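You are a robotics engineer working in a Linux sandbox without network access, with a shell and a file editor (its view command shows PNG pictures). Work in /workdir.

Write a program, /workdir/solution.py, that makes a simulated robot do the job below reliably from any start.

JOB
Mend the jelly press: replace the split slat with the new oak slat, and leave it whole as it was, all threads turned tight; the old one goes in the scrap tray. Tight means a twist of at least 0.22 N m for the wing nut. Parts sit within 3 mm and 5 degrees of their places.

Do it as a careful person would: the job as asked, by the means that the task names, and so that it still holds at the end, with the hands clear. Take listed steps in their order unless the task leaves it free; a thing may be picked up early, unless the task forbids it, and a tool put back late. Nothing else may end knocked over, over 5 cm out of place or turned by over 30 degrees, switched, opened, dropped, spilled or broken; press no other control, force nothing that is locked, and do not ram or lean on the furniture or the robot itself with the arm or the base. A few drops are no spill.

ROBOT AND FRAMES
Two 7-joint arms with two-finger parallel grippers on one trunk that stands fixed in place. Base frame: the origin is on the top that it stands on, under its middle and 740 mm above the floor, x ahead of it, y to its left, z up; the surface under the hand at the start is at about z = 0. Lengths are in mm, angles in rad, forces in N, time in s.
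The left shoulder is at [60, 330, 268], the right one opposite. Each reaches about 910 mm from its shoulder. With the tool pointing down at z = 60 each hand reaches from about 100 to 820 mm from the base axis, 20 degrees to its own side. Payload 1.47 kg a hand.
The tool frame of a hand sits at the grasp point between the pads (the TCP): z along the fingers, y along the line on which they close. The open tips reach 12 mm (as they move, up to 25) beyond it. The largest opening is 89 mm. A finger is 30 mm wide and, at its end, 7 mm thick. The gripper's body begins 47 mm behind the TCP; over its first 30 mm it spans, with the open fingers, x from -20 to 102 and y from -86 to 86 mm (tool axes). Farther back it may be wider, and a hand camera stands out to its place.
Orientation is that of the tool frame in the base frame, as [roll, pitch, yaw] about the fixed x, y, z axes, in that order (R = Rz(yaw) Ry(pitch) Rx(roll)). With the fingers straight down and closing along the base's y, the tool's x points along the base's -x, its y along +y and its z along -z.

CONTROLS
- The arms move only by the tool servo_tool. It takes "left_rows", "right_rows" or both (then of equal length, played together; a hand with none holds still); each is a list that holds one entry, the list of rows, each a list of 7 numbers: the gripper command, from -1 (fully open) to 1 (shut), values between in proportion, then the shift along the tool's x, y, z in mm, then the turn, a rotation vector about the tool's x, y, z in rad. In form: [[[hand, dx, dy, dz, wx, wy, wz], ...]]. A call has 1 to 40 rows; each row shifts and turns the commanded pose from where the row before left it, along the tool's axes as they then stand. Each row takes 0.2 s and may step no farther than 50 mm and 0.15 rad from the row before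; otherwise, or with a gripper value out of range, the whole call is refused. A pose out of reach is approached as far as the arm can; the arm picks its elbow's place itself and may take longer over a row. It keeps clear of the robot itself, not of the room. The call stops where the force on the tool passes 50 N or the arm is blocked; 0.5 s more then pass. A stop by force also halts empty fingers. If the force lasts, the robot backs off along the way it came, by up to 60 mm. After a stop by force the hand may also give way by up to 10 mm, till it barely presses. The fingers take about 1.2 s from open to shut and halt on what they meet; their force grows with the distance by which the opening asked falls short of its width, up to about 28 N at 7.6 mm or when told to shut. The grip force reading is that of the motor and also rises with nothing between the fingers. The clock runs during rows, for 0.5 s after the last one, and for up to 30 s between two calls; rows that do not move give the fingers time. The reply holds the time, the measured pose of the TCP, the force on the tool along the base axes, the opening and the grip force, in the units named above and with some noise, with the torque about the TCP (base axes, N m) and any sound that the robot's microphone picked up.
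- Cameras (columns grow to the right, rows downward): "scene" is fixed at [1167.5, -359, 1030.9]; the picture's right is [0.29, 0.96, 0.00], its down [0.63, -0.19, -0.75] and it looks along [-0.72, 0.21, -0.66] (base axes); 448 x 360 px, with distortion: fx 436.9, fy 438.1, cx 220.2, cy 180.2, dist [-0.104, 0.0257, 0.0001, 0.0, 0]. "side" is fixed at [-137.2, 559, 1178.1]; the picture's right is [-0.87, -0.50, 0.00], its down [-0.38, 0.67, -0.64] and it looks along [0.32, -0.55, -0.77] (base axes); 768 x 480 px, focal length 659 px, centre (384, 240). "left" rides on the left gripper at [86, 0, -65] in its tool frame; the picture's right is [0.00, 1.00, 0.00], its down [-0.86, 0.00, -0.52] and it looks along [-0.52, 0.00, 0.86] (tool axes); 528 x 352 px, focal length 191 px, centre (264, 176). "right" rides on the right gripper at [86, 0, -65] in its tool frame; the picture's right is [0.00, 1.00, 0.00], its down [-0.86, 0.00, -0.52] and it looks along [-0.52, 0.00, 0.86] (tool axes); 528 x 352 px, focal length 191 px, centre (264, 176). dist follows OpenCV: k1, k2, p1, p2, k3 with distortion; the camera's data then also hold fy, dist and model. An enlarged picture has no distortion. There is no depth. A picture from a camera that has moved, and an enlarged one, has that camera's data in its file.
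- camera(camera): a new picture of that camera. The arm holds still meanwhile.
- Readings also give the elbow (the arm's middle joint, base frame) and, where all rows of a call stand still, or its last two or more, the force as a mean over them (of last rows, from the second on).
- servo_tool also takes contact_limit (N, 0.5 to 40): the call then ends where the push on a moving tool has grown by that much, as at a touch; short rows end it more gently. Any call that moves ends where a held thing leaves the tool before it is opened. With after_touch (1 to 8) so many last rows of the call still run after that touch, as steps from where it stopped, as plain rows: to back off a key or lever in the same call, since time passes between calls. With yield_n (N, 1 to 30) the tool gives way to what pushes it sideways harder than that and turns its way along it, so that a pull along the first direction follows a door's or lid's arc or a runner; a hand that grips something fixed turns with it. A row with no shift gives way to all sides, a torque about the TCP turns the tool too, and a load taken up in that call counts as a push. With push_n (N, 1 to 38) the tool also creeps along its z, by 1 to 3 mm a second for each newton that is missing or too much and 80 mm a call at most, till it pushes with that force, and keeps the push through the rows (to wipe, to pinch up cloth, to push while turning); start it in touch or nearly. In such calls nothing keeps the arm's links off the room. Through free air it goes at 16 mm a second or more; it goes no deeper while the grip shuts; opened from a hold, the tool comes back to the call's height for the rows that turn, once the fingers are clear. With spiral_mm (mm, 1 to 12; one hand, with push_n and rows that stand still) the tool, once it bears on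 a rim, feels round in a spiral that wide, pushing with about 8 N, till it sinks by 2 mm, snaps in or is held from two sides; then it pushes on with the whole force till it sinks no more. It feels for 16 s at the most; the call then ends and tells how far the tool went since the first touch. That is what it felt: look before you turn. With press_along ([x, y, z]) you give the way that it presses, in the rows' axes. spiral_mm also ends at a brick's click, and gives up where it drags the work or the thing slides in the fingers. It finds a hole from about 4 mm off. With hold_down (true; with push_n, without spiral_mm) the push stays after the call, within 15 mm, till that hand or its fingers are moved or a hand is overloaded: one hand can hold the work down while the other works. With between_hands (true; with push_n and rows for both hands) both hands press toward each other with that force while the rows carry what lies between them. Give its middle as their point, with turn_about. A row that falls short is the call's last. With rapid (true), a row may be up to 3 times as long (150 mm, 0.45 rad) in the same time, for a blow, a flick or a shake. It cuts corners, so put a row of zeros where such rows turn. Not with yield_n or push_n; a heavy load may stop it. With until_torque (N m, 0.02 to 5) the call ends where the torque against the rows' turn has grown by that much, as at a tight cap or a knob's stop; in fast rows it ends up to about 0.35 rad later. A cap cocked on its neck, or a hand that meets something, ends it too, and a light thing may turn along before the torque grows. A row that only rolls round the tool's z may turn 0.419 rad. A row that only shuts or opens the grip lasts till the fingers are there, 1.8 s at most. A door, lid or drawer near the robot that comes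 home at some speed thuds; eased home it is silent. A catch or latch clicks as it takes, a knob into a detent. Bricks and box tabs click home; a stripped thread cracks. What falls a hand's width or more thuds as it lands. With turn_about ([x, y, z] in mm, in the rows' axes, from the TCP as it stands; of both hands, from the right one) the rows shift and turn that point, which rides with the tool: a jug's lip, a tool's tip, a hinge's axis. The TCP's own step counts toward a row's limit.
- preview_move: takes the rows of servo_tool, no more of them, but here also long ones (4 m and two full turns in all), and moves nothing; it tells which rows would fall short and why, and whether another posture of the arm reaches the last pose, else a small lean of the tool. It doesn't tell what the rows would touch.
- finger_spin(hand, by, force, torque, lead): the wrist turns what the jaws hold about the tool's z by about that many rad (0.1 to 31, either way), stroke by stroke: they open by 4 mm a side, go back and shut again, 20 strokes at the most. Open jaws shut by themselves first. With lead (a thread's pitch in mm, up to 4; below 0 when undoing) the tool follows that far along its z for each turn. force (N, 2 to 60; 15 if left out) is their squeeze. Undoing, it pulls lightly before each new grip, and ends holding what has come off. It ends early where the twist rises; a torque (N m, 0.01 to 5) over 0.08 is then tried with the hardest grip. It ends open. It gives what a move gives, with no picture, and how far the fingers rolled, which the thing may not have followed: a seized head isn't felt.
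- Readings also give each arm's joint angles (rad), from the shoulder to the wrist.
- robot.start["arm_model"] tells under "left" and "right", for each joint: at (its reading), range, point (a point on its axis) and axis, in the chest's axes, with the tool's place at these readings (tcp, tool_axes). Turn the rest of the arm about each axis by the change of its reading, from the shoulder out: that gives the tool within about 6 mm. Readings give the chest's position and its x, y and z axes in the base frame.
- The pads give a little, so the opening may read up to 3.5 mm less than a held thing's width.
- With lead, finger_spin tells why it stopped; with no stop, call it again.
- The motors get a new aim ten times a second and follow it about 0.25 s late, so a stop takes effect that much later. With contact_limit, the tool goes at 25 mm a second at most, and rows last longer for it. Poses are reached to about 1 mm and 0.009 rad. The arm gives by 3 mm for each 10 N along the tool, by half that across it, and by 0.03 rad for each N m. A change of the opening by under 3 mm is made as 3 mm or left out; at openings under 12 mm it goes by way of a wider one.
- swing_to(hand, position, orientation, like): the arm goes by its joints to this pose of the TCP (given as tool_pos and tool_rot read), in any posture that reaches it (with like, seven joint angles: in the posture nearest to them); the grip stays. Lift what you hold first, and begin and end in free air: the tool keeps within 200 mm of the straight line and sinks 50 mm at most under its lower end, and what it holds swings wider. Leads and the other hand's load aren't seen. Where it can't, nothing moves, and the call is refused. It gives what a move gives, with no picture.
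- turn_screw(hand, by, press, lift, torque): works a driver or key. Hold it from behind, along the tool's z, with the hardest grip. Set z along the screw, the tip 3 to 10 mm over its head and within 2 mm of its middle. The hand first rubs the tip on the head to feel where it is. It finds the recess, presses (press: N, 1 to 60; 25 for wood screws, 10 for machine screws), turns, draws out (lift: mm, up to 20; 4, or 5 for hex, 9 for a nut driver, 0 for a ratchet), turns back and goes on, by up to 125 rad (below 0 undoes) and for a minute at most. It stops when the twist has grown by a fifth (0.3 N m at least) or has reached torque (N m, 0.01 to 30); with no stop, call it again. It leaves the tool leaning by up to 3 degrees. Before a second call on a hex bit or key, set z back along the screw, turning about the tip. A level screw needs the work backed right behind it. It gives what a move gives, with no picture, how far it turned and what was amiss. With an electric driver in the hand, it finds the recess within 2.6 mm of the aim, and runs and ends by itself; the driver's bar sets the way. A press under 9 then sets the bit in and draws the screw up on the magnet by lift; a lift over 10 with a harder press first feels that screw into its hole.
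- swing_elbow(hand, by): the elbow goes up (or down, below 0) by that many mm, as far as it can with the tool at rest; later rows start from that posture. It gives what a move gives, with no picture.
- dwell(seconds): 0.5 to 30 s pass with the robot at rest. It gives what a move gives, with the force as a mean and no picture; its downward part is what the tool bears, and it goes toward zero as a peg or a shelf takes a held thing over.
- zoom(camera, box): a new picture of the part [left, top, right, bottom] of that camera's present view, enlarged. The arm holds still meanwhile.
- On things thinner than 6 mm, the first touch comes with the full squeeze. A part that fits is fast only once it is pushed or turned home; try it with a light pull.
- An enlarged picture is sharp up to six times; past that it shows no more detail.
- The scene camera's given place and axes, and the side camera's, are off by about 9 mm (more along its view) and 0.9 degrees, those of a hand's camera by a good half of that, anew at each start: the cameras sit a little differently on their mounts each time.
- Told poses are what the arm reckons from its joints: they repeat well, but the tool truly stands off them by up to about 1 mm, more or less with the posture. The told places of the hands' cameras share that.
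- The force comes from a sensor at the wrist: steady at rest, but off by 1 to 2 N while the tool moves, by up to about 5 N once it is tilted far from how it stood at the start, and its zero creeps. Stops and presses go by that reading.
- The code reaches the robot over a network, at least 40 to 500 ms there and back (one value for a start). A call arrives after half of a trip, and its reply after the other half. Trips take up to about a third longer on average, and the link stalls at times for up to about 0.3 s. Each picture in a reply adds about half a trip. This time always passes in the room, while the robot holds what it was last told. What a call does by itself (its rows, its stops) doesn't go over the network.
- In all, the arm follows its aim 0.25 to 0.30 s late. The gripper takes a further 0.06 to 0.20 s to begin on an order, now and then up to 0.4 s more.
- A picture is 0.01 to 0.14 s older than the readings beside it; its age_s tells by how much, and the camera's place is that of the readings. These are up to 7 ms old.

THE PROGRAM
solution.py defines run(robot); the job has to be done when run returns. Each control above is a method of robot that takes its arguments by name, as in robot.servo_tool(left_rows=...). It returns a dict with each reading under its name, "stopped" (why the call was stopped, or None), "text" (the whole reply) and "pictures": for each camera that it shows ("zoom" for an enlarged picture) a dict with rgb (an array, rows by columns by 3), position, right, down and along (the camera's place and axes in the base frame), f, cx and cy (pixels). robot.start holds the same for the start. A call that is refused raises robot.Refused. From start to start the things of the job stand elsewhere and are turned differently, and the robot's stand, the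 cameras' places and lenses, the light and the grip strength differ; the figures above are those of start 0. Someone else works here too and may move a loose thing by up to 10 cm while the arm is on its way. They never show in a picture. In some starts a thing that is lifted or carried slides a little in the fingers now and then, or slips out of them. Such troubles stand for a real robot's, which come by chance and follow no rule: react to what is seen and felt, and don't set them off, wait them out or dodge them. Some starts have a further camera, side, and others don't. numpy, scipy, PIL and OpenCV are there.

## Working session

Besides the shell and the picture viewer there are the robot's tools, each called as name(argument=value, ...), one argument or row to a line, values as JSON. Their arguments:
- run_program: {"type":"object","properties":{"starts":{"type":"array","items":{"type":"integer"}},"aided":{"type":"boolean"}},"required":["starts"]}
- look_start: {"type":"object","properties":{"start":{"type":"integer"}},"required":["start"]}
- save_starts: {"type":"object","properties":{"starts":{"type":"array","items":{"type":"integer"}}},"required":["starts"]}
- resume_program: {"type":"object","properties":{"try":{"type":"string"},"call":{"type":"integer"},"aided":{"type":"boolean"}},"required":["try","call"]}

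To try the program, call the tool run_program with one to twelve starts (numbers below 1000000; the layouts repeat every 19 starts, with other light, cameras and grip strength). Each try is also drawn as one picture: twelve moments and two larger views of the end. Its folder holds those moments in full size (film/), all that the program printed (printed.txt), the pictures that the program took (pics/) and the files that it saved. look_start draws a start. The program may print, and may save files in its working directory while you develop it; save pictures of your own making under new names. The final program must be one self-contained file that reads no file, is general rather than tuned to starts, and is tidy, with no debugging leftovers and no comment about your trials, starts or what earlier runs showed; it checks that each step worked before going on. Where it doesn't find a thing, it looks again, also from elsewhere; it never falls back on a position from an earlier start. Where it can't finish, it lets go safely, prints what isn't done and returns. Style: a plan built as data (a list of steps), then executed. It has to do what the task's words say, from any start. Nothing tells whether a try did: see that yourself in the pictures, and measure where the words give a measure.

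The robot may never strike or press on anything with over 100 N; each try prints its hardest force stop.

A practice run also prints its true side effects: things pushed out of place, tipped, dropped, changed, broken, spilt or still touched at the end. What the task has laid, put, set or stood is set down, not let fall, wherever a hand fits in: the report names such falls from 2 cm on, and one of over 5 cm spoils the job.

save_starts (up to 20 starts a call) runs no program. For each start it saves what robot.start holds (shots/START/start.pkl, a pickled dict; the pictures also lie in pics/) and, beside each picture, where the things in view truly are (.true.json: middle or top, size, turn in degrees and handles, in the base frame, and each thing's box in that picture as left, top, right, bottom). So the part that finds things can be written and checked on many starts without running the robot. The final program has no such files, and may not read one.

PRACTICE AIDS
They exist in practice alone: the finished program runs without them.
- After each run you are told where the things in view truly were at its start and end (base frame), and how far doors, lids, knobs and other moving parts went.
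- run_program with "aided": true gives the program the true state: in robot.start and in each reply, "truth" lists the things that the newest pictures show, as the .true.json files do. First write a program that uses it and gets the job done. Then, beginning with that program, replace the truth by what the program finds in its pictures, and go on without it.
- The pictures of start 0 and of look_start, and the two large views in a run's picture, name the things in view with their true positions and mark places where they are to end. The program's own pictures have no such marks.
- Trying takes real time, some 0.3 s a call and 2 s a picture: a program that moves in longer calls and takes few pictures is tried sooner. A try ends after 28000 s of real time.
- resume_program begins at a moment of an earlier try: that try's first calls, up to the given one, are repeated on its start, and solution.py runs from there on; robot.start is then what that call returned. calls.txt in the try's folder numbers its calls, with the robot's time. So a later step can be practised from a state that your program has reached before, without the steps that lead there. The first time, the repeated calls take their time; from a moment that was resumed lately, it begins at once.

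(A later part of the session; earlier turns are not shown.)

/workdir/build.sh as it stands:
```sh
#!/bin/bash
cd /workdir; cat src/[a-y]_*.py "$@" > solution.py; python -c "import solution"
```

run_program(
  starts=[284,285,287,288,289,290,293,294,296,297,298,299],
)

```text
start 284: the program ran to its end; ended at 799 s after 449 calls; force stops 0; side effects: none; picture: runs/066_start284/film.png
truly, at the start (base frame, mm): jelly press base middle [350.0, 89.0, 109.0], turned -111.0 degrees; oak slat middle [296.0, -70.0, 52.0], turned -87.0 degrees; oak slat middle [306.0, 77.0, 68.0], turned -75.0 degrees; oak slat middle [347.0, 43.0, 68.0], turned -3.0 degrees; oak slat middle [375.0, 50.0, 68.0], turned 33.0 degrees; oak slat middle [393.0, 72.0, 68.0], turned 69.0 degrees; oak slat middle [395.0, 101.0, 68.0], turned 105.0 degrees; oak slat middle [379.0, 125.0, 68.0], turned 141.0 degrees; oak slat middle [353.0, 135.0, 68.0], turned 177.0 degrees; oak slat middle [325.0, 128.0, 68.0], turned -147.0 degrees; cage hoop middle [350.0, 89.0, 104.0], turned -111.0 degrees; filling collar middle [350.0, 89.0, 123.0], turned -111.0 degrees; press yoke middle [350.0, 89.0, 183.0], turned -111.0 degrees; wing nut middle [382.0, 170.0, 202.0], turned -111.0 degrees; wing nut middle [318.0, 8.0, 202.0], turned -111.0 degrees; split slat middle [307.0, 106.0, 68.0], turned -111.0 degrees
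truly, at the end (base frame, mm): jelly press base middle [349.0, 88.0, 109.0], turned -111.0 degrees; oak slat middle [306.0, 104.0, 68.0], turned -111.0 degrees; oak slat middle [304.0, 77.0, 68.0], turned -75.0 degrees; oak slat middle [320.0, 52.0, 68.0], turned -39.0 degrees; oak slat middle [347.0, 42.0, 68.0], turned -3.0 degrees; oak slat middle [374.0, 49.0, 68.0], turned 33.0 degrees; oak slat middle [392.0, 71.0, 68.0], turned 69.0 degrees; oak slat middle [394.0, 100.0, 68.0], turned 105.0 degrees; oak slat middle [379.0, 124.0, 68.0], turned 141.0 degrees; oak slat middle [352.0, 134.0, 68.0], turned 177.0 degrees; oak slat middle [324.0, 127.0, 68.0], turned -147.0 degrees; cage hoop middle [154.0, -128.0, 9.0], turned 158.0 degrees; filling collar middle [159.0, 40.0, 18.0], turned -171.0 degrees; press yoke middle [260.0, 202.0, 70.0], turned -111.0 degrees; wing nut middle [448.0, -20.0, 23.0], turned 52.0 degrees; wing nut middle [261.0, -137.0, 23.0], turned 68.0 degrees
split slat: it slipped out of the fingers
new slat: it slipped out of the fingers

start 285: the program ran to its end; ended at 788 s after 435 calls; force stops 0; side effects: jp split was dropped, not set down; picture: runs/066_start285/film.png
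truly, at the start (base frame, mm): jelly press base middle [295.0, 53.0, 109.0], turned -115.0 degrees; oak slat middle [253.0, -267.0, 52.0], turned -89.0 degrees; oak slat middle [249.0, 44.0, 68.0], turned -79.0 degrees; oak slat middle [289.0, 7.0, 68.0], turned -7.0 degrees; oak slat middle [317.0, 12.0, 68.0], turned 29.0 degrees; oak slat middle [336.0, 33.0, 68.0], turned 65.0 degrees; oak slat middle [340.0, 61.0, 68.0], turned 101.0 degrees; oak slat middle [326.0, 86.0, 68.0], turned 137.0 degrees; oak slat middle [301.0, 98.0, 68.0], turned 173.0 degrees; oak slat middle [273.0, 93.0, 68.0], turned -151.0 degrees; cage hoop middle [295.0, 53.0, 104.0], turned -115.0 degrees; filling collar middle [295.0, 53.0, 123.0], turned -115.0 degrees; press yoke middle [295.0, 53.0, 183.0], turned -115.0 degrees; wing nut middle [332.0, 131.0, 202.0], turned -115.0 degrees; wing nut middle [257.0, -26.0, 202.0], turned -115.0 degrees; split slat middle [253.0, 72.0, 68.0], turned -115.0 degrees
truly, at the end (base frame, mm): jelly press base middle [294.0, 52.0, 109.0], turned -116.0 degrees; oak slat middle [253.0, 72.0, 68.0], turned -115.0 degrees; oak slat middle [249.0, 44.0, 68.0], turned -80.0 degrees; oak slat middle [262.0, 18.0, 68.0], turned -44.0 degrees; oak slat middle [288.0, 6.0, 68.0], turned -7.0 degrees; oak slat middle [316.0, 11.0, 68.0], turned 28.0 degrees; oak slat middle [336.0, 32.0, 68.0], turned 64.0 degrees; oak slat middle [339.0, 60.0, 68.0], turned 100.0 degrees; oak slat middle [326.0, 85.0, 68.0], turned 136.0 degrees; oak slat middle [300.0, 97.0, 68.0], turned 173.0 degrees; oak slat middle [272.0, 92.0, 68.0], turned -152.0 degrees; cage hoop middle [327.0, -474.0, 9.0], turned -115.0 degrees; filling collar middle [243.0, 211.0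, 30.0], turned -55.0 degrees; press yoke middle [393.0, -38.0, 70.0], turned -116.0 degrees; wing nut middle [225.0, -115.0, 23.0], turned 85.0 degrees; wing nut middle [332.0, -88.0, 23.0], turned -99.0 degrees
split slat: it slipped out of the fingers
new slat: it slipped out of the fingers

start 287: the program ran to its end; ended at 664 s after 276 calls; force stops 0; side effects: none; picture: runs/066_start287/film.png
truly, at the start (base frame, mm): jelly press base middle [289.0, -9.0, 109.0], turned -111.0 degrees; oak slat middle [196.0, -220.0, 52.0], turned -94.0 degrees; oak slat middle [245.0, -21.0, 68.0], turned -75.0 degrees; oak slat middle [260.0, -45.0, 68.0], turned -39.0 degrees; oak slat middle [286.0, -55.0, 68.0], turned -3.0 degrees; oak slat middle [334.0, 3.0, 68.0], turned 105.0 degrees; oak slat middle [292.0, 37.0, 68.0], turned 177.0 degrees; oak slat middle [264.0, 30.0, 68.0], turned -147.0 degrees; cage hoop middle [289.0, -9.0, 104.0], turned -111.0 degrees; filling collar middle [289.0, -9.0, 123.0], turned -111.0 degrees; press yoke middle [289.0, -9.0, 183.0], turned -111.0 degrees; wing nut middle [321.0, 72.0, 202.0], turned -111.0 degrees; wing nut middle [257.0, -90.0, 202.0], turned -111.0 degrees; split slat middle [246.0, 8.0, 68.0], turned -111.0 degrees; scrap tray inside top [309.0, -231.0, 16.0], turned -12.0 degrees; press board middle [269.0, -24.0, 14.0], turned -94.0 degrees
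truly, at the end (base frame, mm): jelly press base middle [289.0, -10.0, 109.0], turned -111.0 degrees; oak slat middle [196.0, -220.0, 52.0], turned -94.0 degrees; oak slat middle [245.0, -22.0, 68.0], turned -75.0 degrees; oak slat middle [334.0, 2.0, 68.0], turned 105.0 degrees; oak slat middle [292.0, 36.0, 68.0], turned 177.0 degrees; oak slat middle [264.0, 29.0, 68.0], turned -147.0 degrees; cage hoop middle [289.0, -10.0, 104.0], turned -111.0 degrees; filling collar middle [289.0, -10.0, 123.0], turned -111.0 degrees; press yoke middle [289.0, -10.0, 183.0], turned -111.0 degrees; wing nut middle [245.0, 145.0, 23.0], turned 52.0 degrees; wing nut middle [62.0, -16.0, 8.0], turned -131.0 degrees; split slat middle [246.0, 7.0, 68.0], turned -111.0 degrees; scrap tray inside top [309.0, -231.0, 16.0], turned -12.0 degrees; press leaflet middle [530.0, -345.0, 133.0], turned -90.0 degrees; scrap tray middle [309.0, -231.0, 25.0], turned -12.0 degrees; press board middle [269.0, -25.0, 14.0], turned -94.0 degrees
truly, parts that move: egg timer dial turns from 0 (shut) to 300 (open) degrees: 0 at the start, 0 to 0 on the way, 0 at the end
second wing nut: it slipped out of the fingers
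Stopped: the second wing nut was not found. Not done: take off the second wing nut; take off the yoke; take off the collar; take off the hoop; find the split slat; lay the split slat in the scrap tray; put in the new slat

start 288: the program ran to its end; ended at 806 s after 428 calls; force stops 0; side effects: none; picture: runs/066_start288/film.png
truly, at the start (base frame, mm): jelly press base middle [278.0, 91.0, 109.0], turned -72.0 degrees; oak slat middle [207.0, -158.0, 52.0], turned -90.0 degrees; oak slat middle [250.0, 54.0, 68.0], turned -36.0 degrees; oak slat middle [277.0, 45.0, 68.0], turned 0.0 degrees; oak slat middle [305.0, 54.0, 68.0], turned 36.0 degrees; oak slat middle [321.0, 77.0, 68.0], turned 72.0 degrees; oak slat middle [322.0, 105.0, 68.0], turned 108.0 degrees; oak slat middle [305.0, 128.0, 68.0], turned 144.0 degrees; oak slat middle [278.0, 137.0, 68.0], turned 180.0 degrees; oak slat middle [251.0, 129.0, 68.0], turned -144.0 degrees; oak slat middle [234.0, 106.0, 68.0], turned -108.0 degrees; cage hoop middle [278.0, 91.0, 104.0], turned -72.0 degrees; filling collar middle [278.0, 91.0, 123.0], turned -72.0 degrees; press yoke middle [278.0, 91.0, 183.0], turned -72.0 degrees; wing nut middle [252.0, 174.0, 202.0], turned -72.0 degrees; wing nut middle [304.0, 8.0, 202.0], turned -72.0 degrees
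truly, at the end (base frame, mm): jelly press base middle [277.0, 91.0, 109.0], turned -72.0 degrees; oak slat middle [233.0, 77.0, 68.0], turned -72.0 degrees; oak slat middle [250.0, 54.0, 68.0], turned -36.0 degrees; oak slat middle [277.0, 45.0, 68.0], turned 0.0 degrees; oak slat middle [304.0, 54.0, 68.0], turned 35.0 degrees; oak slat middle [321.0, 76.0, 68.0], turned 72.0 degrees; oak slat middle [321.0, 105.0, 68.0], turned 108.0 degrees; oak slat middle [304.0, 128.0, 68.0], turned 144.0 degrees; oak slat middle [277.0, 137.0, 68.0], turned 180.0 degrees; oak slat middle [250.0, 128.0, 68.0], turned -144.0 degrees; oak slat middle [233.0, 106.0, 68.0], turned -108.0 degrees; cage hoop middle [282.0, -379.0, 9.0], turned 139.0 degrees; filling collar middle [218.0, -65.0, 30.0], turned -72.0 degrees; press yoke middle [350.0, -76.0, 70.0], turned -103.0 degrees; wing nut middle [288.0, -126.0, 23.0], turned 105.0 degrees; wing nut middle [351.0, -449.0, 11.0], turned 107.0 degrees
split slat: it slipped out of the fingers
new slat: it slipped out of the fingers

start 289: the program ran to its end; ended at 1012 s after 557 calls; force stops 0; side effects: none; picture: runs/066_start289/film.png
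truly, at the start (base frame, mm): jelly press base middle [354.0, 58.0, 109.0], turned -129.0 degrees; oak slat middle [268.0, -259.0, 52.0], turned -95.0 degrees; oak slat middle [308.0, 61.0, 68.0], turned -93.0 degrees; oak slat middle [337.0, 15.0, 68.0], turned -21.0 degrees; oak slat middle [366.0, 13.0, 68.0], turned 15.0 degrees; oak slat middle [390.0, 29.0, 68.0], turned 51.0 degrees; oak slat middle [400.0, 55.0, 68.0], turned 87.0 degrees; oak slat middle [393.0, 83.0, 68.0], turned 123.0 degrees; oak slat middle [371.0, 101.0, 68.0], turned 159.0 degrees; oak slat middle [342.0, 102.0, 68.0], turned -165.0 degrees; cage hoop middle [354.0, 58.0, 104.0], turned -129.0 degrees; filling collar middle [354.0, 58.0, 123.0], turned -129.0 degrees; press yoke middle [354.0, 58.0, 183.0], turned -129.0 degrees; wing nut middle [409.0, 125.0, 202.0], turned -129.0 degrees; wing nut middle [299.0, -9.0, 202.0], turned -129.0 degrees; split slat middle [318.0, 87.0, 68.0], turned -129.0 degrees
truly, at the end (base frame, mm): jelly press base middle [354.0, 57.0, 109.0], turned -129.0 degrees; oak slat middle [318.0, 86.0, 68.0], turned 51.0 degrees; oak slat middle [308.0, 60.0, 68.0], turned -93.0 degrees; oak slat middle [315.0, 33.0, 68.0], turned -57.0 degrees; oak slat middle [337.0, 15.0, 68.0], turned -21.0 degrees; oak slat middle [365.0, 13.0, 68.0], turned 15.0 degrees; oak slat middle [389.0, 28.0, 68.0], turned 51.0 degrees; oak slat middle [400.0, 55.0, 68.0], turned 87.0 degrees; oak slat middle [392.0, 82.0, 68.0], turned 123.0 degrees; oak slat middle [370.0, 100.0, 68.0], turned 159.0 degrees; oak slat middle [342.0, 102.0, 68.0], turned -165.0 degrees; cage hoop middle [287.0, -153.0, 21.0], turned -159.0 degrees; filling collar middle [295.0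, 206.0, 30.0], turned -100.0 degrees; press yoke middle [431.0, -49.0, 70.0], turned -129.0 degrees; wing nut middle [366.0, -80.0, 23.0], turned -63.0 degrees; wing nut middle [383.0, -153.0, 23.0], turned -92.0 degrees
split slat: it slipped out of the fingers
split slat: the fingers met something beside the split slat
split slat: the fingers met something beside the split slat
split slat: the tray's floor was not felt
new slat: it slipped out of the fingers

start 290: the program ran to its end; ended at 1420 s after 708 calls; force stops 0; side effects: none; picture: runs/066_start290/film.png
truly, at the start (base frame, mm): jelly press base middle [336.0, 99.0, 109.0], turned -90.0 degrees; oak slat middle [312.0, -170.0, 52.0], turned -86.0 degrees; oak slat middle [299.0, 72.0, 68.0], turned -54.0 degrees; oak slat middle [322.0, 56.0, 68.0], turned -18.0 degrees; oak slat middle [350.0, 56.0, 68.0], turned 18.0 degrees; oak slat middle [373.0, 73.0, 68.0], turned 54.0 degrees; oak slat middle [321.0, 143.0, 68.0], turned -162.0 degrees; oak slat middle [299.0, 126.0, 68.0], turned -126.0 degrees; cage hoop middle [336.0, 99.0, 104.0], turned -90.0 degrees; filling collar middle [336.0, 99.0, 123.0], turned -90.0 degrees; press yoke middle [336.0, 99.0, 183.0], turned -90.0 degrees; wing nut middle [335.0, 186.0, 202.0], turned -90.0 degrees; wing nut middle [336.0, 12.0, 202.0], turned -90.0 degrees; split slat middle [290.0, 99.0, 68.0], turned -90.0 degrees; scrap tray inside top [417.0, -151.0, 16.0], turned 133.0 degrees; press board middle [360.0, 33.0, 14.0], turned -86.0 degrees
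truly, at the end (base frame, mm): jelly press base middle [336.0, 100.0, 109.0], turned -90.0 degrees; oak slat middle [290.0, 100.0, 68.0], turned 90.0 degrees; oak slat middle [299.0, 73.0, 68.0], turned -54.0 degrees; oak slat middle [322.0, 56.0, 68.0], turned -18.0 degrees; oak slat middle [350.0, 57.0, 68.0], turned 18.0 degrees; oak slat middle [373.0, 73.0, 68.0], turned 54.0 degrees; oak slat middle [382.0, 101.0, 68.0], turned 90.0 degrees; oak slat middle [373.0, 127.0, 68.0], turned 126.0 degrees; oak slat middle [350.0, 144.0, 68.0], turned 162.0 degrees; oak slat middle [321.0, 144.0, 68.0], turned -162.0 degrees; oak slat middle [299.0, 127.0, 68.0], turned -126.0 degrees; cage hoop middle [163.0, -86.0, 9.0], turned -180.0 degrees; filling collar middle [286.0, 269.0, 30.0], turned -29.0 degrees; press yoke middle [435.0, -10.0, 70.0], turned -150.0 degrees; wing nut middle [268.0, -66.0, 23.0], turned -89.0 degrees; wing nut middle [329.0, -86.0, 23.0], turned 122.0 degrees
split slat: it slipped out of the fingers
new slat: it slipped out of the fingers
new slat: the fingers met something beside the new slat
new slat: the fingers met something beside the new slat
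new slat: the fingers met something beside the new slat
new slat: the fingers missed the new slat
new slat: the new slat did not stay where it was put

start 293: the program ran to its end; ended at 988 s after 535 calls; force stops 0; side effects: none; picture: runs/066_start293/film.png
truly, at the start (base frame, mm): jelly press base middle [289.0, 125.0, 109.0], turned -118.0 degrees; oak slat middle [202.0, -123.0, 52.0], turned -99.0 degrees; oak slat middle [243.0, 119.0, 68.0], turned -82.0 degrees; oak slat middle [256.0, 94.0, 68.0], turned -46.0 degrees; oak slat middle [281.0, 80.0, 68.0], turned -10.0 degrees; oak slat middle [309.0, 84.0, 68.0], turned 26.0 degrees; oak slat middle [329.0, 103.0, 68.0], turned 62.0 degrees; oak slat middle [335.0, 131.0, 68.0], turned 98.0 degrees; oak slat middle [322.0, 157.0, 68.0], turned 134.0 degrees; oak slat middle [297.0, 171.0, 68.0], turned 170.0 degrees; oak slat middle [269.0, 167.0, 68.0], turned -154.0 degrees; cage hoop middle [289.0, 125.0, 104.0], turned -118.0 degrees; filling collar middle [289.0, 125.0, 123.0], turned -118.0 degrees; press yoke middle [289.0, 125.0, 183.0], turned -118.0 degrees; wing nut middle [330.0, 202.0, 202.0], turned -118.0 degrees; wing nut middle [247.0, 49.0, 202.0], turned -118.0 degrees
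truly, at the end (base frame, mm): jelly press base middle [289.0, 124.0, 109.0], turned -118.0 degrees; oak slat middle [248.0, 146.0, 68.0], turned 62.0 degrees; oak slat middle [243.0, 118.0, 68.0], turned -83.0 degrees; oak slat middle [255.0, 93.0, 68.0], turned -46.0 degrees; oak slat middle [280.0, 79.0, 68.0], turned -10.0 degrees; oak slat middle [309.0, 83.0, 68.0], turned 26.0 degrees; oak slat middle [329.0, 102.0, 68.0], turned 62.0 degrees; oak slat middle [334.0, 130.0, 68.0], turned 98.0 degrees; oak slat middle [322.0, 156.0, 68.0], turned 134.0 degrees; oak slat middle [297.0, 170.0, 68.0], turned 170.0 degrees; oak slat middle [269.0, 166.0, 68.0], turned -155.0 degrees; cage hoop middle [285.0, -361.0, 9.0], turned 0.0 degrees; filling collar middle [416.0, -334.0, 18.0], turned -112.0 degrees; press yoke middle [367.0, -6.0, 70.0], turned -117.0 degrees; wing nut middle [192.0, -30.0, 23.0], turned -52.0 degrees; wing nut middle [439.0, -70.0, 11.0], turned -172.0 degrees
split slat: it slipped out of the fingers
split slat: something stood in the way
split slat: the split slat did not stay where it was put
new slat: it slipped out of the fingers

start 294: the program ran to its end; ended at 1259 s after 545 calls; force stops 0; side effects: none; picture: runs/066_start294/film.png
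truly, at the start (base frame, mm): jelly press base middle [294.0, 107.0, 109.0], turned -113.0 degrees; oak slat middle [251.0, -208.0, 52.0], turned -85.0 degrees; oak slat middle [250.0, 96.0, 68.0], turned -77.0 degrees; oak slat middle [291.0, 61.0, 68.0], turned -5.0 degrees; oak slat middle [318.0, 68.0, 68.0], turned 31.0 degrees; oak slat middle [337.0, 89.0, 68.0], turned 67.0 degrees; oak slat middle [339.0, 117.0, 68.0], turned 103.0 degrees; oak slat middle [298.0, 153.0, 68.0], turned 175.0 degrees; oak slat middle [271.0, 146.0, 68.0], turned -149.0 degrees; cage hoop middle [294.0, 107.0, 104.0], turned -113.0 degrees; filling collar middle [294.0, 107.0, 123.0], turned -113.0 degrees; press yoke middle [294.0, 107.0, 183.0], turned -113.0 degrees; wing nut middle [328.0, 187.0, 202.0], turned -113.0 degrees; wing nut middle [261.0, 27.0, 202.0], turned -113.0 degrees; split slat middle [252.0, 125.0, 68.0], turned -113.0 degrees; scrap tray inside top [384.0, -144.0, 16.0], turned 23.0 degrees
truly, at the end (base frame, mm): jelly press base middle [295.0, 107.0, 109.0], turned -113.0 degrees; oak slat middle [232.0, 62.0, 67.0], turned 56.0 degrees; oak slat middle [251.0, 97.0, 68.0], turned -77.0 degrees; oak slat middle [265.0, 72.0, 68.0], turned -41.0 degrees; oak slat middle [291.0, 61.0, 68.0], turned -5.0 degrees; oak slat middle [319.0, 67.0, 68.0], turned 31.0 degrees; oak slat middle [338.0, 89.0, 68.0], turned 67.0 degrees; oak slat middle [340.0, 117.0, 68.0], turned 103.0 degrees; oak slat middle [299.0, 152.0, 68.0], turned 175.0 degrees; oak slat middle [271.0, 146.0, 68.0], turned -149.0 degrees; cage hoop middle [224.0, -467.0, 9.0], turned 7.0 degrees; filling collar middle [341.0, -398.0, 18.0], turned -112.0 degrees; press yoke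 middle [366.0, -20.0, 70.0], turned -141.0 degrees; wing nut middle [247.0, 235.0, 23.0], turned 88.0 degrees; wing nut middle [251.0, -67.0, 23.0], turned 25.0 degrees; split slat middle [386.0, -144.0, 27.0], turned 26.0 degrees
split slat: it slipped out of the fingers
split slat: the fingers met something beside the split slat
new slat: it slipped out of the fingers
new slat: the fingers met something beside the new slat
new slat: the fingers missed the new slat
new slat: the arm was held up on its way
new slat: the arm was held up on its way
new slat: the arm was held up on its way
new slat: the arm was held up on its way
new slat: the arm was held up on its way
Stopped: the new slat could not be brought. Not done: put in the new slat

start 296: the program ran to its end; ended at 1594 s after 728 calls; force stops 0; side effects: jp split was dropped, not set down; picture: runs/066_start296/film.png
truly, at the start (base frame, mm): jelly press base middle [349.0, -18.0, 109.0], turned -72.0 degrees; oak slat middle [310.0, -172.0, 52.0], turned -90.0 degrees; oak slat middle [321.0, -55.0, 68.0], turned -36.0 degrees; oak slat middle [348.0, -64.0, 68.0], turned 0.0 degrees; oak slat middle [375.0, -56.0, 68.0], turned 36.0 degrees; oak slat middle [392.0, -33.0, 68.0], turned 72.0 degrees; oak slat middle [392.0, -4.0, 68.0], turned 108.0 degrees; oak slat middle [376.0, 19.0, 68.0], turned 144.0 degrees; oak slat middle [349.0, 28.0, 68.0], turned 180.0 degrees; oak slat middle [305.0, -4.0, 68.0], turned -108.0 degrees; cage hoop middle [349.0, -18.0, 104.0], turned -72.0 degrees; filling collar middle [349.0, -18.0, 123.0], turned -72.0 degrees; press yoke middle [349.0, -18.0, 183.0], turned -72.0 degrees; wing nut middle [322.0, 65.0, 202.0], turned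 -72.0 degrees; wing nut middle [375.0, -101.0, 202.0], turned -72.0 degrees; split slat middle [305.0, -32.0, 68.0], turned -72.0 degrees
truly, at the end (base frame, mm): jelly press base middle [349.0, -19.0, 109.0], turned -72.0 degrees; oak slat middle [311.0, -212.0, 34.0], turned 90.0 degrees; oak slat middle [322.0, -56.0, 68.0], turned -36.0 degrees; oak slat middle [349.0, -65.0, 68.0], turned 0.0 degrees; oak slat middle [376.0, -56.0, 68.0], turned 36.0 degrees; oak slat middle [392.0, -33.0, 68.0], turned 72.0 degrees; oak slat middle [393.0, -5.0, 68.0], turned 108.0 degrees; oak slat middle [376.0, 18.0, 68.0], turned 144.0 degrees; oak slat middle [349.0, 27.0, 68.0], turned 180.0 degrees; oak slat middle [322.0, 19.0, 68.0], turned -144.0 degrees; oak slat middle [305.0, -4.0, 68.0], turned -108.0 degrees; cage hoop middle [161.0, 159.0, 9.0], turned -13.0 degrees; filling collar middle [163.0, -22.0, 18.0], turned 18.0 degrees; press yoke middle [390.0, 135.0, 70.0], turned -72.0 degrees; wing nut middle [282.0, 147.0, 23.0], turned 105.0 degrees; wing nut middle [464.0, 62.0, 23.0], turned -42.0 degrees
split slat: it slipped out of the fingers
new slat: it slipped out of the fingers
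new slat: the new slat was not where it had been
new slat: the fingers missed the new slat
new slat: the fingers missed the new slat
new slat: something stood in the way
new slat: something stood in the way
new slat: the fingers missed the new slat
new slat: the fingers met something beside the new slat
Stopped: the new slat could not be brought. Not done: put in the new slat

start 297: the program ran to its end; ended at 1005 s after 471 calls; force stops 0; side effects: none; picture: runs/066_start297/film.png
truly, at the start (base frame, mm): jelly press base middle [275.0, 24.0, 109.0], turned -76.0 degrees; oak slat middle [271.0, -263.0, 52.0], turned -85.0 degrees; oak slat middle [246.0, -11.0, 68.0], turned -40.0 degrees; oak slat middle [272.0, -22.0, 68.0], turned -4.0 degrees; oak slat middle [318.0, 7.0, 68.0], turned 68.0 degrees; oak slat middle [320.0, 35.0, 68.0], turned 104.0 degrees; oak slat middle [305.0, 59.0, 68.0], turned 140.0 degrees; oak slat middle [278.0, 70.0, 68.0], turned 176.0 degrees; oak slat middle [251.0, 63.0, 68.0], turned -148.0 degrees; oak slat middle [232.0, 41.0, 68.0], turned -112.0 degrees; cage hoop middle [275.0, 24.0, 104.0], turned -76.0 degrees; filling collar middle [275.0, 24.0, 123.0], turned -76.0 degrees; press yoke middle [275.0, 24.0, 183.0], turned -76.0 degrees; wing nut middle [254.0, 108.0, 202.0], turned -76.0 degrees; wing nut middle [296.0, -60.0, 202.0], turned -76.0 degrees; scrap tray inside top [372.0, -231.0, 16.0], turned 154.0 degrees
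truly, at the end (base frame, mm): jelly press base middle [276.0, 24.0, 109.0], turned -76.0 degrees; oak slat middle [231.0, 13.0, 68.0], turned -76.0 degrees; oak slat middle [246.0, -11.0, 68.0], turned -40.0 degrees; oak slat middle [273.0, -22.0, 68.0], turned -4.0 degrees; oak slat middle [300.0, -15.0, 68.0], turned 32.0 degrees; oak slat middle [318.0, 7.0, 68.0], turned 68.0 degrees; oak slat middle [320.0, 35.0, 68.0], turned 104.0 degrees; oak slat middle [305.0, 60.0, 68.0], turned 140.0 degrees; oak slat middle [279.0, 70.0, 68.0], turned 176.0 degrees; oak slat middle [251.0, 63.0, 68.0], turned -148.0 degrees; oak slat middle [233.0, 41.0, 68.0], turned -112.0 degrees; cage hoop middle [310.0, -469.0, 9.0], turned -75.0 degrees; filling collar middle [248.0, -160.0, 30.0], turned 105.0 degrees; press yoke middle [280.0, 204.0, 70.0], turned -76.0 degrees; wing nut middle [344.0, 162.0, 23.0], turned 71.0 degrees; wing nut middle [398.0, -51.0, 23.0], turned 103.0 degrees
split slat: it slipped out of the fingers
new slat: it slipped out of the fingers

start 298: the program ran to its end; ended at 1062 s after 544 calls; force stops 0; side effects: none; picture: runs/066_start298/film.png
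truly, at the start (base frame, mm): jelly press base middle [316.0, 100.0, 109.0], turned -94.0 degrees; oak slat middle [274.0, -272.0, 52.0], turned -93.0 degrees; oak slat middle [277.0, 75.0, 68.0], turned -58.0 degrees; oak slat middle [327.0, 55.0, 68.0], turned 14.0 degrees; oak slat middle [351.0, 70.0, 68.0], turned 50.0 degrees; oak slat middle [362.0, 97.0, 68.0], turned 86.0 degrees; oak slat middle [355.0, 124.0, 68.0], turned 122.0 degrees; oak slat middle [333.0, 143.0, 68.0], turned 158.0 degrees; oak slat middle [281.0, 129.0, 68.0], turned -130.0 degrees; cage hoop middle [316.0, 100.0, 104.0], turned -94.0 degrees; filling collar middle [316.0, 100.0, 123.0], turned -94.0 degrees; press yoke middle [316.0, 100.0, 183.0], turned -94.0 degrees; wing nut middle [322.0, 187.0, 202.0], turned -94.0 degrees; wing nut middle [310.0, 13.0, 202.0], turned -94.0 degrees; split slat middle [270.0, 103.0, 68.0], turned -94.0 degrees; scrap tray inside top [367.0, -232.0, 16.0], turned 79.0 degrees
truly, at the end (base frame, mm): jelly press base middle [315.0, 100.0, 109.0], turned -94.0 degrees; oak slat middle [269.0, 103.0, 68.0], turned -94.0 degrees; oak slat middle [276.0, 75.0, 68.0], turned -58.0 degrees; oak slat middle [298.0, 57.0, 68.0], turned -22.0 degrees; oak slat middle [326.0, 55.0, 68.0], turned 14.0 degrees; oak slat middle [350.0, 71.0, 68.0], turned 50.0 degrees; oak slat middle [361.0, 97.0, 68.0], turned 86.0 degrees; oak slat middle [354.0, 125.0, 68.0], turned 122.0 degrees; oak slat middle [332.0, 143.0, 68.0], turned 158.0 degrees; oak slat middle [304.0, 145.0, 68.0], turned -166.0 degrees; oak slat middle [280.0, 129.0, 68.0], turned -130.0 degrees; cage hoop middle [311.0, -482.0, 9.0], turned -94.0 degrees; filling collar middle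 [152.0, -43.0, 18.0], turned 149.0 degrees; press yoke middle [167.0, 80.0, 58.0], turned -123.0 degrees; wing nut middle [170.0, 151.0, 11.0], turned 84.0 degrees; wing nut middle [351.0, -108.0, 23.0], turned 92.0 degrees
split slat: it slipped out of the fingers
new slat: it slipped out of the fingers
new slat: the new slat was not where it had been
new slat: something stood in the way

start 299: the program ran to its end; ended at 1154 s after 604 calls; force stops 0; side effects: none; picture: runs/066_start299/film.png
truly, at the start (base frame, mm): jelly press base middle [306.0, 51.0, 109.0], turned -82.0 degrees; oak slat middle [273.0, -217.0, 52.0], turned -88.0 degrees; oak slat middle [273.0, 18.0, 68.0], turned -46.0 degrees; oak slat middle [298.0, 5.0, 68.0], turned -10.0 degrees; oak slat middle [326.0, 9.0, 68.0], turned 26.0 degrees; oak slat middle [347.0, 29.0, 68.0], turned 62.0 degrees; oak slat middle [351.0, 57.0, 68.0], turned 98.0 degrees; oak slat middle [339.0, 83.0, 68.0], turned 134.0 degrees; oak slat middle [265.0, 72.0, 68.0], turned -118.0 degrees; cage hoop middle [306.0, 51.0, 104.0], turned -82.0 degrees; filling collar middle [306.0, 51.0, 123.0], turned -82.0 degrees; press yoke middle [306.0, 51.0, 183.0], turned -82.0 degrees; wing nut middle [293.0, 137.0, 202.0], turned -82.0 degrees; wing nut middle [319.0, -36.0, 202.0], turned -82.0 degrees; split slat middle [260.0, 44.0, 68.0], turned -82.0 degrees; scrap tray inside top [379.0, -145.0, 16.0], turned 85.0 degrees
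truly, at the end (base frame, mm): jelly press base middle [305.0, 51.0, 109.0], turned -81.0 degrees; oak slat middle [260.0, 45.0, 68.0], turned -81.0 degrees; oak slat middle [273.0, 19.0, 68.0], turned -45.0 degrees; oak slat middle [298.0, 6.0, 68.0], turned -9.0 degrees; oak slat middle [326.0, 10.0, 68.0], turned 27.0 degrees; oak slat middle [346.0, 30.0, 68.0], turned 63.0 degrees; oak slat middle [351.0, 58.0, 68.0], turned 99.0 degrees; oak slat middle [338.0, 84.0, 68.0], turned 135.0 degrees; oak slat middle [313.0, 97.0, 68.0], turned 171.0 degrees; oak slat middle [285.0, 92.0, 68.0], turned -153.0 degrees; oak slat middle [265.0, 72.0, 68.0], turned -117.0 degrees; cage hoop middle [231.0, -461.0, 9.0], turned 9.0 degrees; filling collar middle [350.0, -410.0, 18.0], turned -81.0 degrees; press yoke middle [272.0, 212.0, 70.0], turned -112.0 degrees; wing nut middle [391.0, 169.0, 23.0], turned 98.0 degrees; wing nut middle [233.0, -88.0, 23.0], turned -81.0 degrees
split slat: it slipped out of the fingers
split slat: something stood in the way
split slat: something stood in the way
split slat: the fingers met something beside the split slat
split slat: the fingers met something beside the split slat
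split slat: the tray's floor was not felt
new slat: it slipped out of the fingers
```

```bash
cd /workdir && cp clean_063.py solution.py; for s in 285 296; do echo "== $s"; sed -n '/INJECT drop split/,/=== STEP 10/p' runs/066_start$s/log.txt | grep 'INJECT\|PRINT\|split slat\|STEP' | cut -c1-140 | head -12; done; for s in 289 299; do echo "== $s"; grep -B7 -A5 "tray's floor" runs/066_start$s/log.txt | cut -c1-200; done; echo == 294; grep -m2 -B6 "held up" runs/066_start294/log.txt | cut -c1-260; echo == 287; grep -B2 -A1 'slipped' runs/066_start287/log.txt | cut -c1-200; grep 'FIT' runs/066_start287/log.txt | tail -12 | cut -c1-130
```

```text
== 285
 300 INJECT drop split slat [ 344.41 -179.85  147.83] y-83.15 t0.31
 301 PRINT split slat: it slipped out of the fingers
 309 FIT fit_near split slat 0.00/0.00 0  [0. 0. 0.] y0.00 t0.00 d [-344.41  179.84  -12.  ] 0.2s
 309 FIT fit_near split slat 0.00/0.00 0  [0. 0. 0.] y0.00 t0.00 d [-344.41  179.84  -12.  ] 0.5s
 313 FIT search_fallen split slat 0.63/0.48 320 col 0.94 [ 370.13 -287.5    16.83] y-175.38 t68.72 d [  25.72 -107.66    4.83] 7.9s
 317 FIT search_fallen split slat 0.77/0.52 320 col 0.97 [ 370.41 -284.93   13.67] y-175.29 t64.34 d [  25.99 -105.09    1.67] 7.3s
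 340 FIT fit_near split slat 0.80/0.63 111 col 0.94 [ 370.77 -286.44   14.13] y4.46 t63.82 d [ 0.36 -1.51  0.46] 0.1s
 348 FIT measure_held split slat 0.59/0.51 80  [ 343.27 -167.35  199.97] y-176.17 t52.54 d [-0.2  -3.58 -6.73] 0.2s
 360 === STEP 10 put in the new slat
== 296
 292 INJECT drop split slat [ 421.51 -233.39  143.07] y-96.26 t0.27
 293 PRINT split slat: it slipped out of the fingers
 317 === STEP 10 put in the new slat
== 289
 405    t718 n20 g1.00 [ 374.4 -331.5  228.4] J [ 0.06 -0.54 -0.06  2.54 -0.03  1.15 -1.18] F [0.6, 0.5, 0.0] Tz 0.02 w 21.8   
 406 FIT fit_near scrap tray 0.81/0.75 294 col 0.87 [ 375.   -329.5    12.84] y-5.07 t0.05 d [0.33 0.17 0.84] 0.2s
 407 FIT measure_held split slat 0.71/0.66 101  [ 352.09 -391.21  221.45] y158.72 t108.63 d [ 0.57  0.   -2.14] 0.3s
 408    preview every row is in reach
 409    t722 n11 g1.00 [ 381.  -324.3  161.3] J [ 0.2  -0.78 -0.48  3.05  0.56  0.42 -1.4 ] F [1.5, 0.6, 0.8] Tz 0.06 w 21.8   
 410    t725 n15 g1.00 [ 381.9 -324.2   87.2] J [ 0.78 -0.66 -1.04  3.06  0.77  0.02 -1.75] F [1.7, 0.6, 0.9] Tz 0.09 w 21.8 {'contact_limit': 8}  
 411    t732 n27 g1.00 [ 381.9 -324.4   58.9] J [ 1.07 -0.74 -1.37  3.05  0.74 -0.16 -1.84] F [1.9, 1.0, 3.0] Tz 0.08 w 21.8 {'contact_limit': 3.0}  
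 411 PRINT split slat: the tray's floor was not felt
 412    t734 n7 g1.00 [ 382.3 -324.6  326.8] J [-0.   -0.96 -0.25  2.71  0.41  0.95 -1.06] F [1.7, 0.3, 0.7] Tz 0.09 w 21.8   
 413    t738 n15 g1.00 [354.6  55.3 298.2] J [ 0.1   0.03  0.83  1.82 -0.01  1.3   0.01] F [0.4, 0.2, -0.2] Tz 0.01 w 21.8   
 414 FIT fit_near press 0.65/0.63 1369 col 0.62 [353.62  57.24  12.27] y-129.35 t0.18 d [-0.29  0.29  0.06] 0.4s
 415    t742 n15 g1.00 [ 375.6 -332.1  297.1] J [-0.3  -0.58  0.23  2.35  0.13  1.36 -0.14] F [0.4, 0.6, -0.2] Tz 0.01 w 21.8   
 416 FIT fit_near scrap tray 0.77/0.74 294 col 0.89 [ 374.66 -329.66   12.12] y-4.91 t0.25 d [-0.34 -0.17 -0.72] 0.2s
== 299
 475    t915 n15 g1.00 [ 379.1 -142.2  230.8] J [ 0.89 -0.35 -0.32  2.37 -0.12  1.11 -1.1 ] F [0.0, 1.0, 0.0] Tz 0.0 w 8.0   
 476 FIT fit_near scrap tray 0.69/0.65 294 col 0.88 [ 379.92 -142.39   12.14] y-4.54 t0.23 d [0.73 0.13 0.14] 0.1s
 477 FIT measure_held split slat 0.64/0.42 54  [ 376.94 -134.77  214.16] y-74.20 t67.75 d [-1.25  1.75  6.65] 0.1s
 478    preview every row is in reach
 479    t919 n12 g1.00 [ 387.5 -122.1  158. ] J [ 1.24 -0.57 -0.85  2.85  0.78  0.24 -1.57] F [0.5, 1.8, -0.1] Tz -0.01 w 8.0   
 480    t924 n17 g1.00 [ 387.3 -121.6   77.6] J [ 1.86 -0.76 -1.49  2.83  0.88 -0.14 -1.89] F [0.4, 1.7, -0.5] Tz -0.02 w 8.0 {'contact_limit': 8}  
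 481    t930 n27 g1.00 [ 386.4 -121.1   51.7] J [ 1.97 -0.89 -1.64  2.83  0.81 -0.26 -1.94] F [0.6, 1.6, -0.3] Tz 0.01 w 8.0 {'contact_limit': 3.0}  
 481 PRINT split slat: the tray's floor was not felt
 482    t932 n7 g1.00 [ 385.  -121.4  330.4] J [ 0.76 -0.75 -0.38  2.6   0.46  0.76 -1.06] F [0.7, 1.8, 0.1] Tz 0.0 w 8.0   
 483    t934 n10 g1.00 [301.4  53.  300.6] J [ 0.66 -0.09  0.34  1.93  0.03  1.3  -0.02] F [0.1, 0.7, 0.1] Tz 0.0 w 8.0   
 484 FIT fit_near press 0.71/0.69 1470 col 0.62 [304.31  52.19  12.44] y-81.33 t0.05 d [-0.15 -0.1   0.17] 0.2s
 485    t938 n10 g1.00 [ 380.4 -142.3  299.6] J [ 0.43 -0.37  0.08  2.2   0.03  1.31 -0.03] F [0.0, 1.1, 0.0] Tz -0.01 w 8.0   
 486 FIT fit_near scrap tray 0.75/0.72 294 col 0.91 [ 379.57 -142.52   11.38] y-4.63 t0.26 d [-0.36 -0.13 -0.75] 0.1s
== 294
 532    t1241 n9 g0.26 [319.5 379.8  50.9] J [1.1  0.98 0.14 1.22 0.1  0.57 2.63] F [0.1, 0.7, -0.2] Tz 0.02 w 32.9 {'contact_limit': 5}  ['the right forearm leant on something, up to 6 N']
 533    t1242 n1 g1.00 [319.  379.9  51.3] J [1.1  0.98 0.14 1.23 0.1  0.57 2.63] F [-0.1, 0.7, 0.0] Tz 0.01 w 0.0   ['the right forearm leant on something, up to 10 N']
 534    t1244 n1 g0.26 [319.1 380.4  51.9] J [1.1  0.98 0.14 1.23 0.1  0.57 2.62] F [0.0, 0.9, 0.0] Tz 0.02 w 32.9   ['the right forearm leant on something, up to 13 N']
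 534 PRINT new slat: the fingers missed the new slat
 535    t1246 n7 g0.26 [318.7 378.9 329.5] J [1.14 0.94 0.1  0.47 0.08 1.35 2.73] F [0.2, 0.8, -0.9] Tz 0.03 w 32.9   ['the right forearm leant on something, up to 10 N']
 536    t1248 n26 g0.26 [316.9 374.8 330.3] J [1.14 0.99 0.13 0.38 0.07 1.42 2.67] F [-0.4, 0.8, 0.1] Tz 0.0 w 32.9   ['right hand out of reach, approached as far as the arm can: row 2 (row 2: the arm is stretched; short by 2.0 mm and 0.052 rad)']
 536 PRINT new slat: the arm was held up on its way
 537    t1249 n1 g0.26 [317.3 374.8 329.8] J [1.14 0.99 0.13 0.38 0.07 1.42 2.67] F [-0.1, 0.9, -0.2] Tz 0.02 w 32.9   
 538    t1250 n25 g0.26 [315.9 370.2 328.9] J [1.12 0.95 0.15 0.45 0.07 1.41 2.62] F [-0.5, 0.8, 0.0] Tz -0.01 w 32.9   ['right hand out of reach, approached as far as the arm can: row 2 (row 2: the arm is stretched; short by 2.0 mm and 0.052 rad)']
 538 PRINT new slat: the arm was held up on its way
== 287
 202    preview every row is in reach
 203    t366 n15 g1.00 [229.3   8.6 285.5] J [ 0.56 -0.38  0.47  2.21  0.17  1.29 -0.03] F [0.0, -0.1, 0.1] Tz 0.0 w 0.0  stopped in row 6 (right hand): the held thing left the tool; the commanded pos
 203 PRINT second wing nut: it slipped out of the fingers
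 204    t367 n1 g0.28 [229.2   8.8 285.4] J [ 0.56 -0.38  0.47  2.21  0.17  1.28 -0.03] F [0.0, 0.0, -0.1] Tz 0.01 w 32.0   
 231 FIT search_fallen second wing nut 0.31/0.24 115 col 0.91 [354.67 -66.97  19.8 ] y-124.88 t82.16 d [125.37 -75.39   7.8 ] 3.1s
 235 FIT search_fallen second wing nut 0.36/0.32 315 col 0.79 [72.15 -6.95 -1.06] y-18.48 t5.91 d [-157.16  -15.37  -13.06] 10.0s
 239 FIT search_fallen second wing nut 0.34/0.30 363 col 0.75 [59.   -9.37 10.03] y46.01 t78.73 d [-170.3   -17.8    -1.97] 16.4s
 243 FIT search_fallen second wing nut 0.09/0.02 359 col 0.31 [413.25 149.46  13.37] y-96.87 t165.45 d [183.95 141.03   1.37] 5.8s
 247 FIT search_fallen second wing nut 0.00/0.00 0  [0. 0. 0.] y0.00 t0.00 d [-229.31   -8.43  -12.  ] 5.8s
 251 FIT search_fallen second wing nut 0.29/0.04 336 col 0.38 [404.37  65.67  -0.36] y83.85 t21.05 d [175.06  57.24 -12.36] 2.7s
 255 FIT search_fallen second wing nut 0.31/0.17 344 col 0.43 [405.09  74.11  -3.98] y86.75 t7.20 d [175.79  65.68 -15.98] 4.7s
 259 FIT search_fallen second wing nut 0.00/0.00 0  [0. 0. 0.] y0.00 t0.00 d [-229.31   -8.43  -12.  ] 0.5s
 263 FIT search_fallen second wing nut 0.00/0.00 0  [0. 0. 0.] y0.00 t0.00 d [-229.31   -8.43  -12.  ] 1.1s
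 267 FIT search_fallen second wing nut 0.29/0.06 348 col 0.38 [413.01 224.88   3.54] y85.68 t6.75 d [183.71 216.45  -8.46] 7.7s
 271 FIT search_fallen second wing nut 0.32/0.21 308 col 0.46 [411.54 242.01  11.02] y103.40 t109.08 d [182.24 233.59  -0.98] 18.0
 275 FIT search_fallen second wing nut 0.22/0.03 335 col 0.34 [ 379.05 -294.31   23.94] y-95.63 t172.04 d [ 149.75 -302.74   11.94
```

```bash
cd /workdir && ./build.sh && python dev/lint.py && python dev/t_mock.py runs/063_start272 2>&1 | tail -5; wc solution.py; ls
```

```text
runs/063_start272 [237. -73.] [ 316. -296.] [ 205. -235.] 22s
 1909 10723 93899 solution.py
build.sh
clean_025.py
clean_038.py
clean_043.py
clean_044.py
clean_047.py
clean_059.py
clean_062.py
clean_063.py
dev
fit_0000_0.jpg
lay.py
log.txt
pics
resume.sh
runs
shots
solution.py
src
src_021
src_024
src_025
src_029
src_037
src_038
src_043
src_044
src_047
src_059
src_062
src_063
start0
```

```bash
cd /workdir && cp solution.py clean_067.py && cp -r src src_067 && grep -n -i "debug\|inject\|truth\|open(" solution.py | head; diff clean_063.py clean_067.py | wc -l
```

```text
208
```

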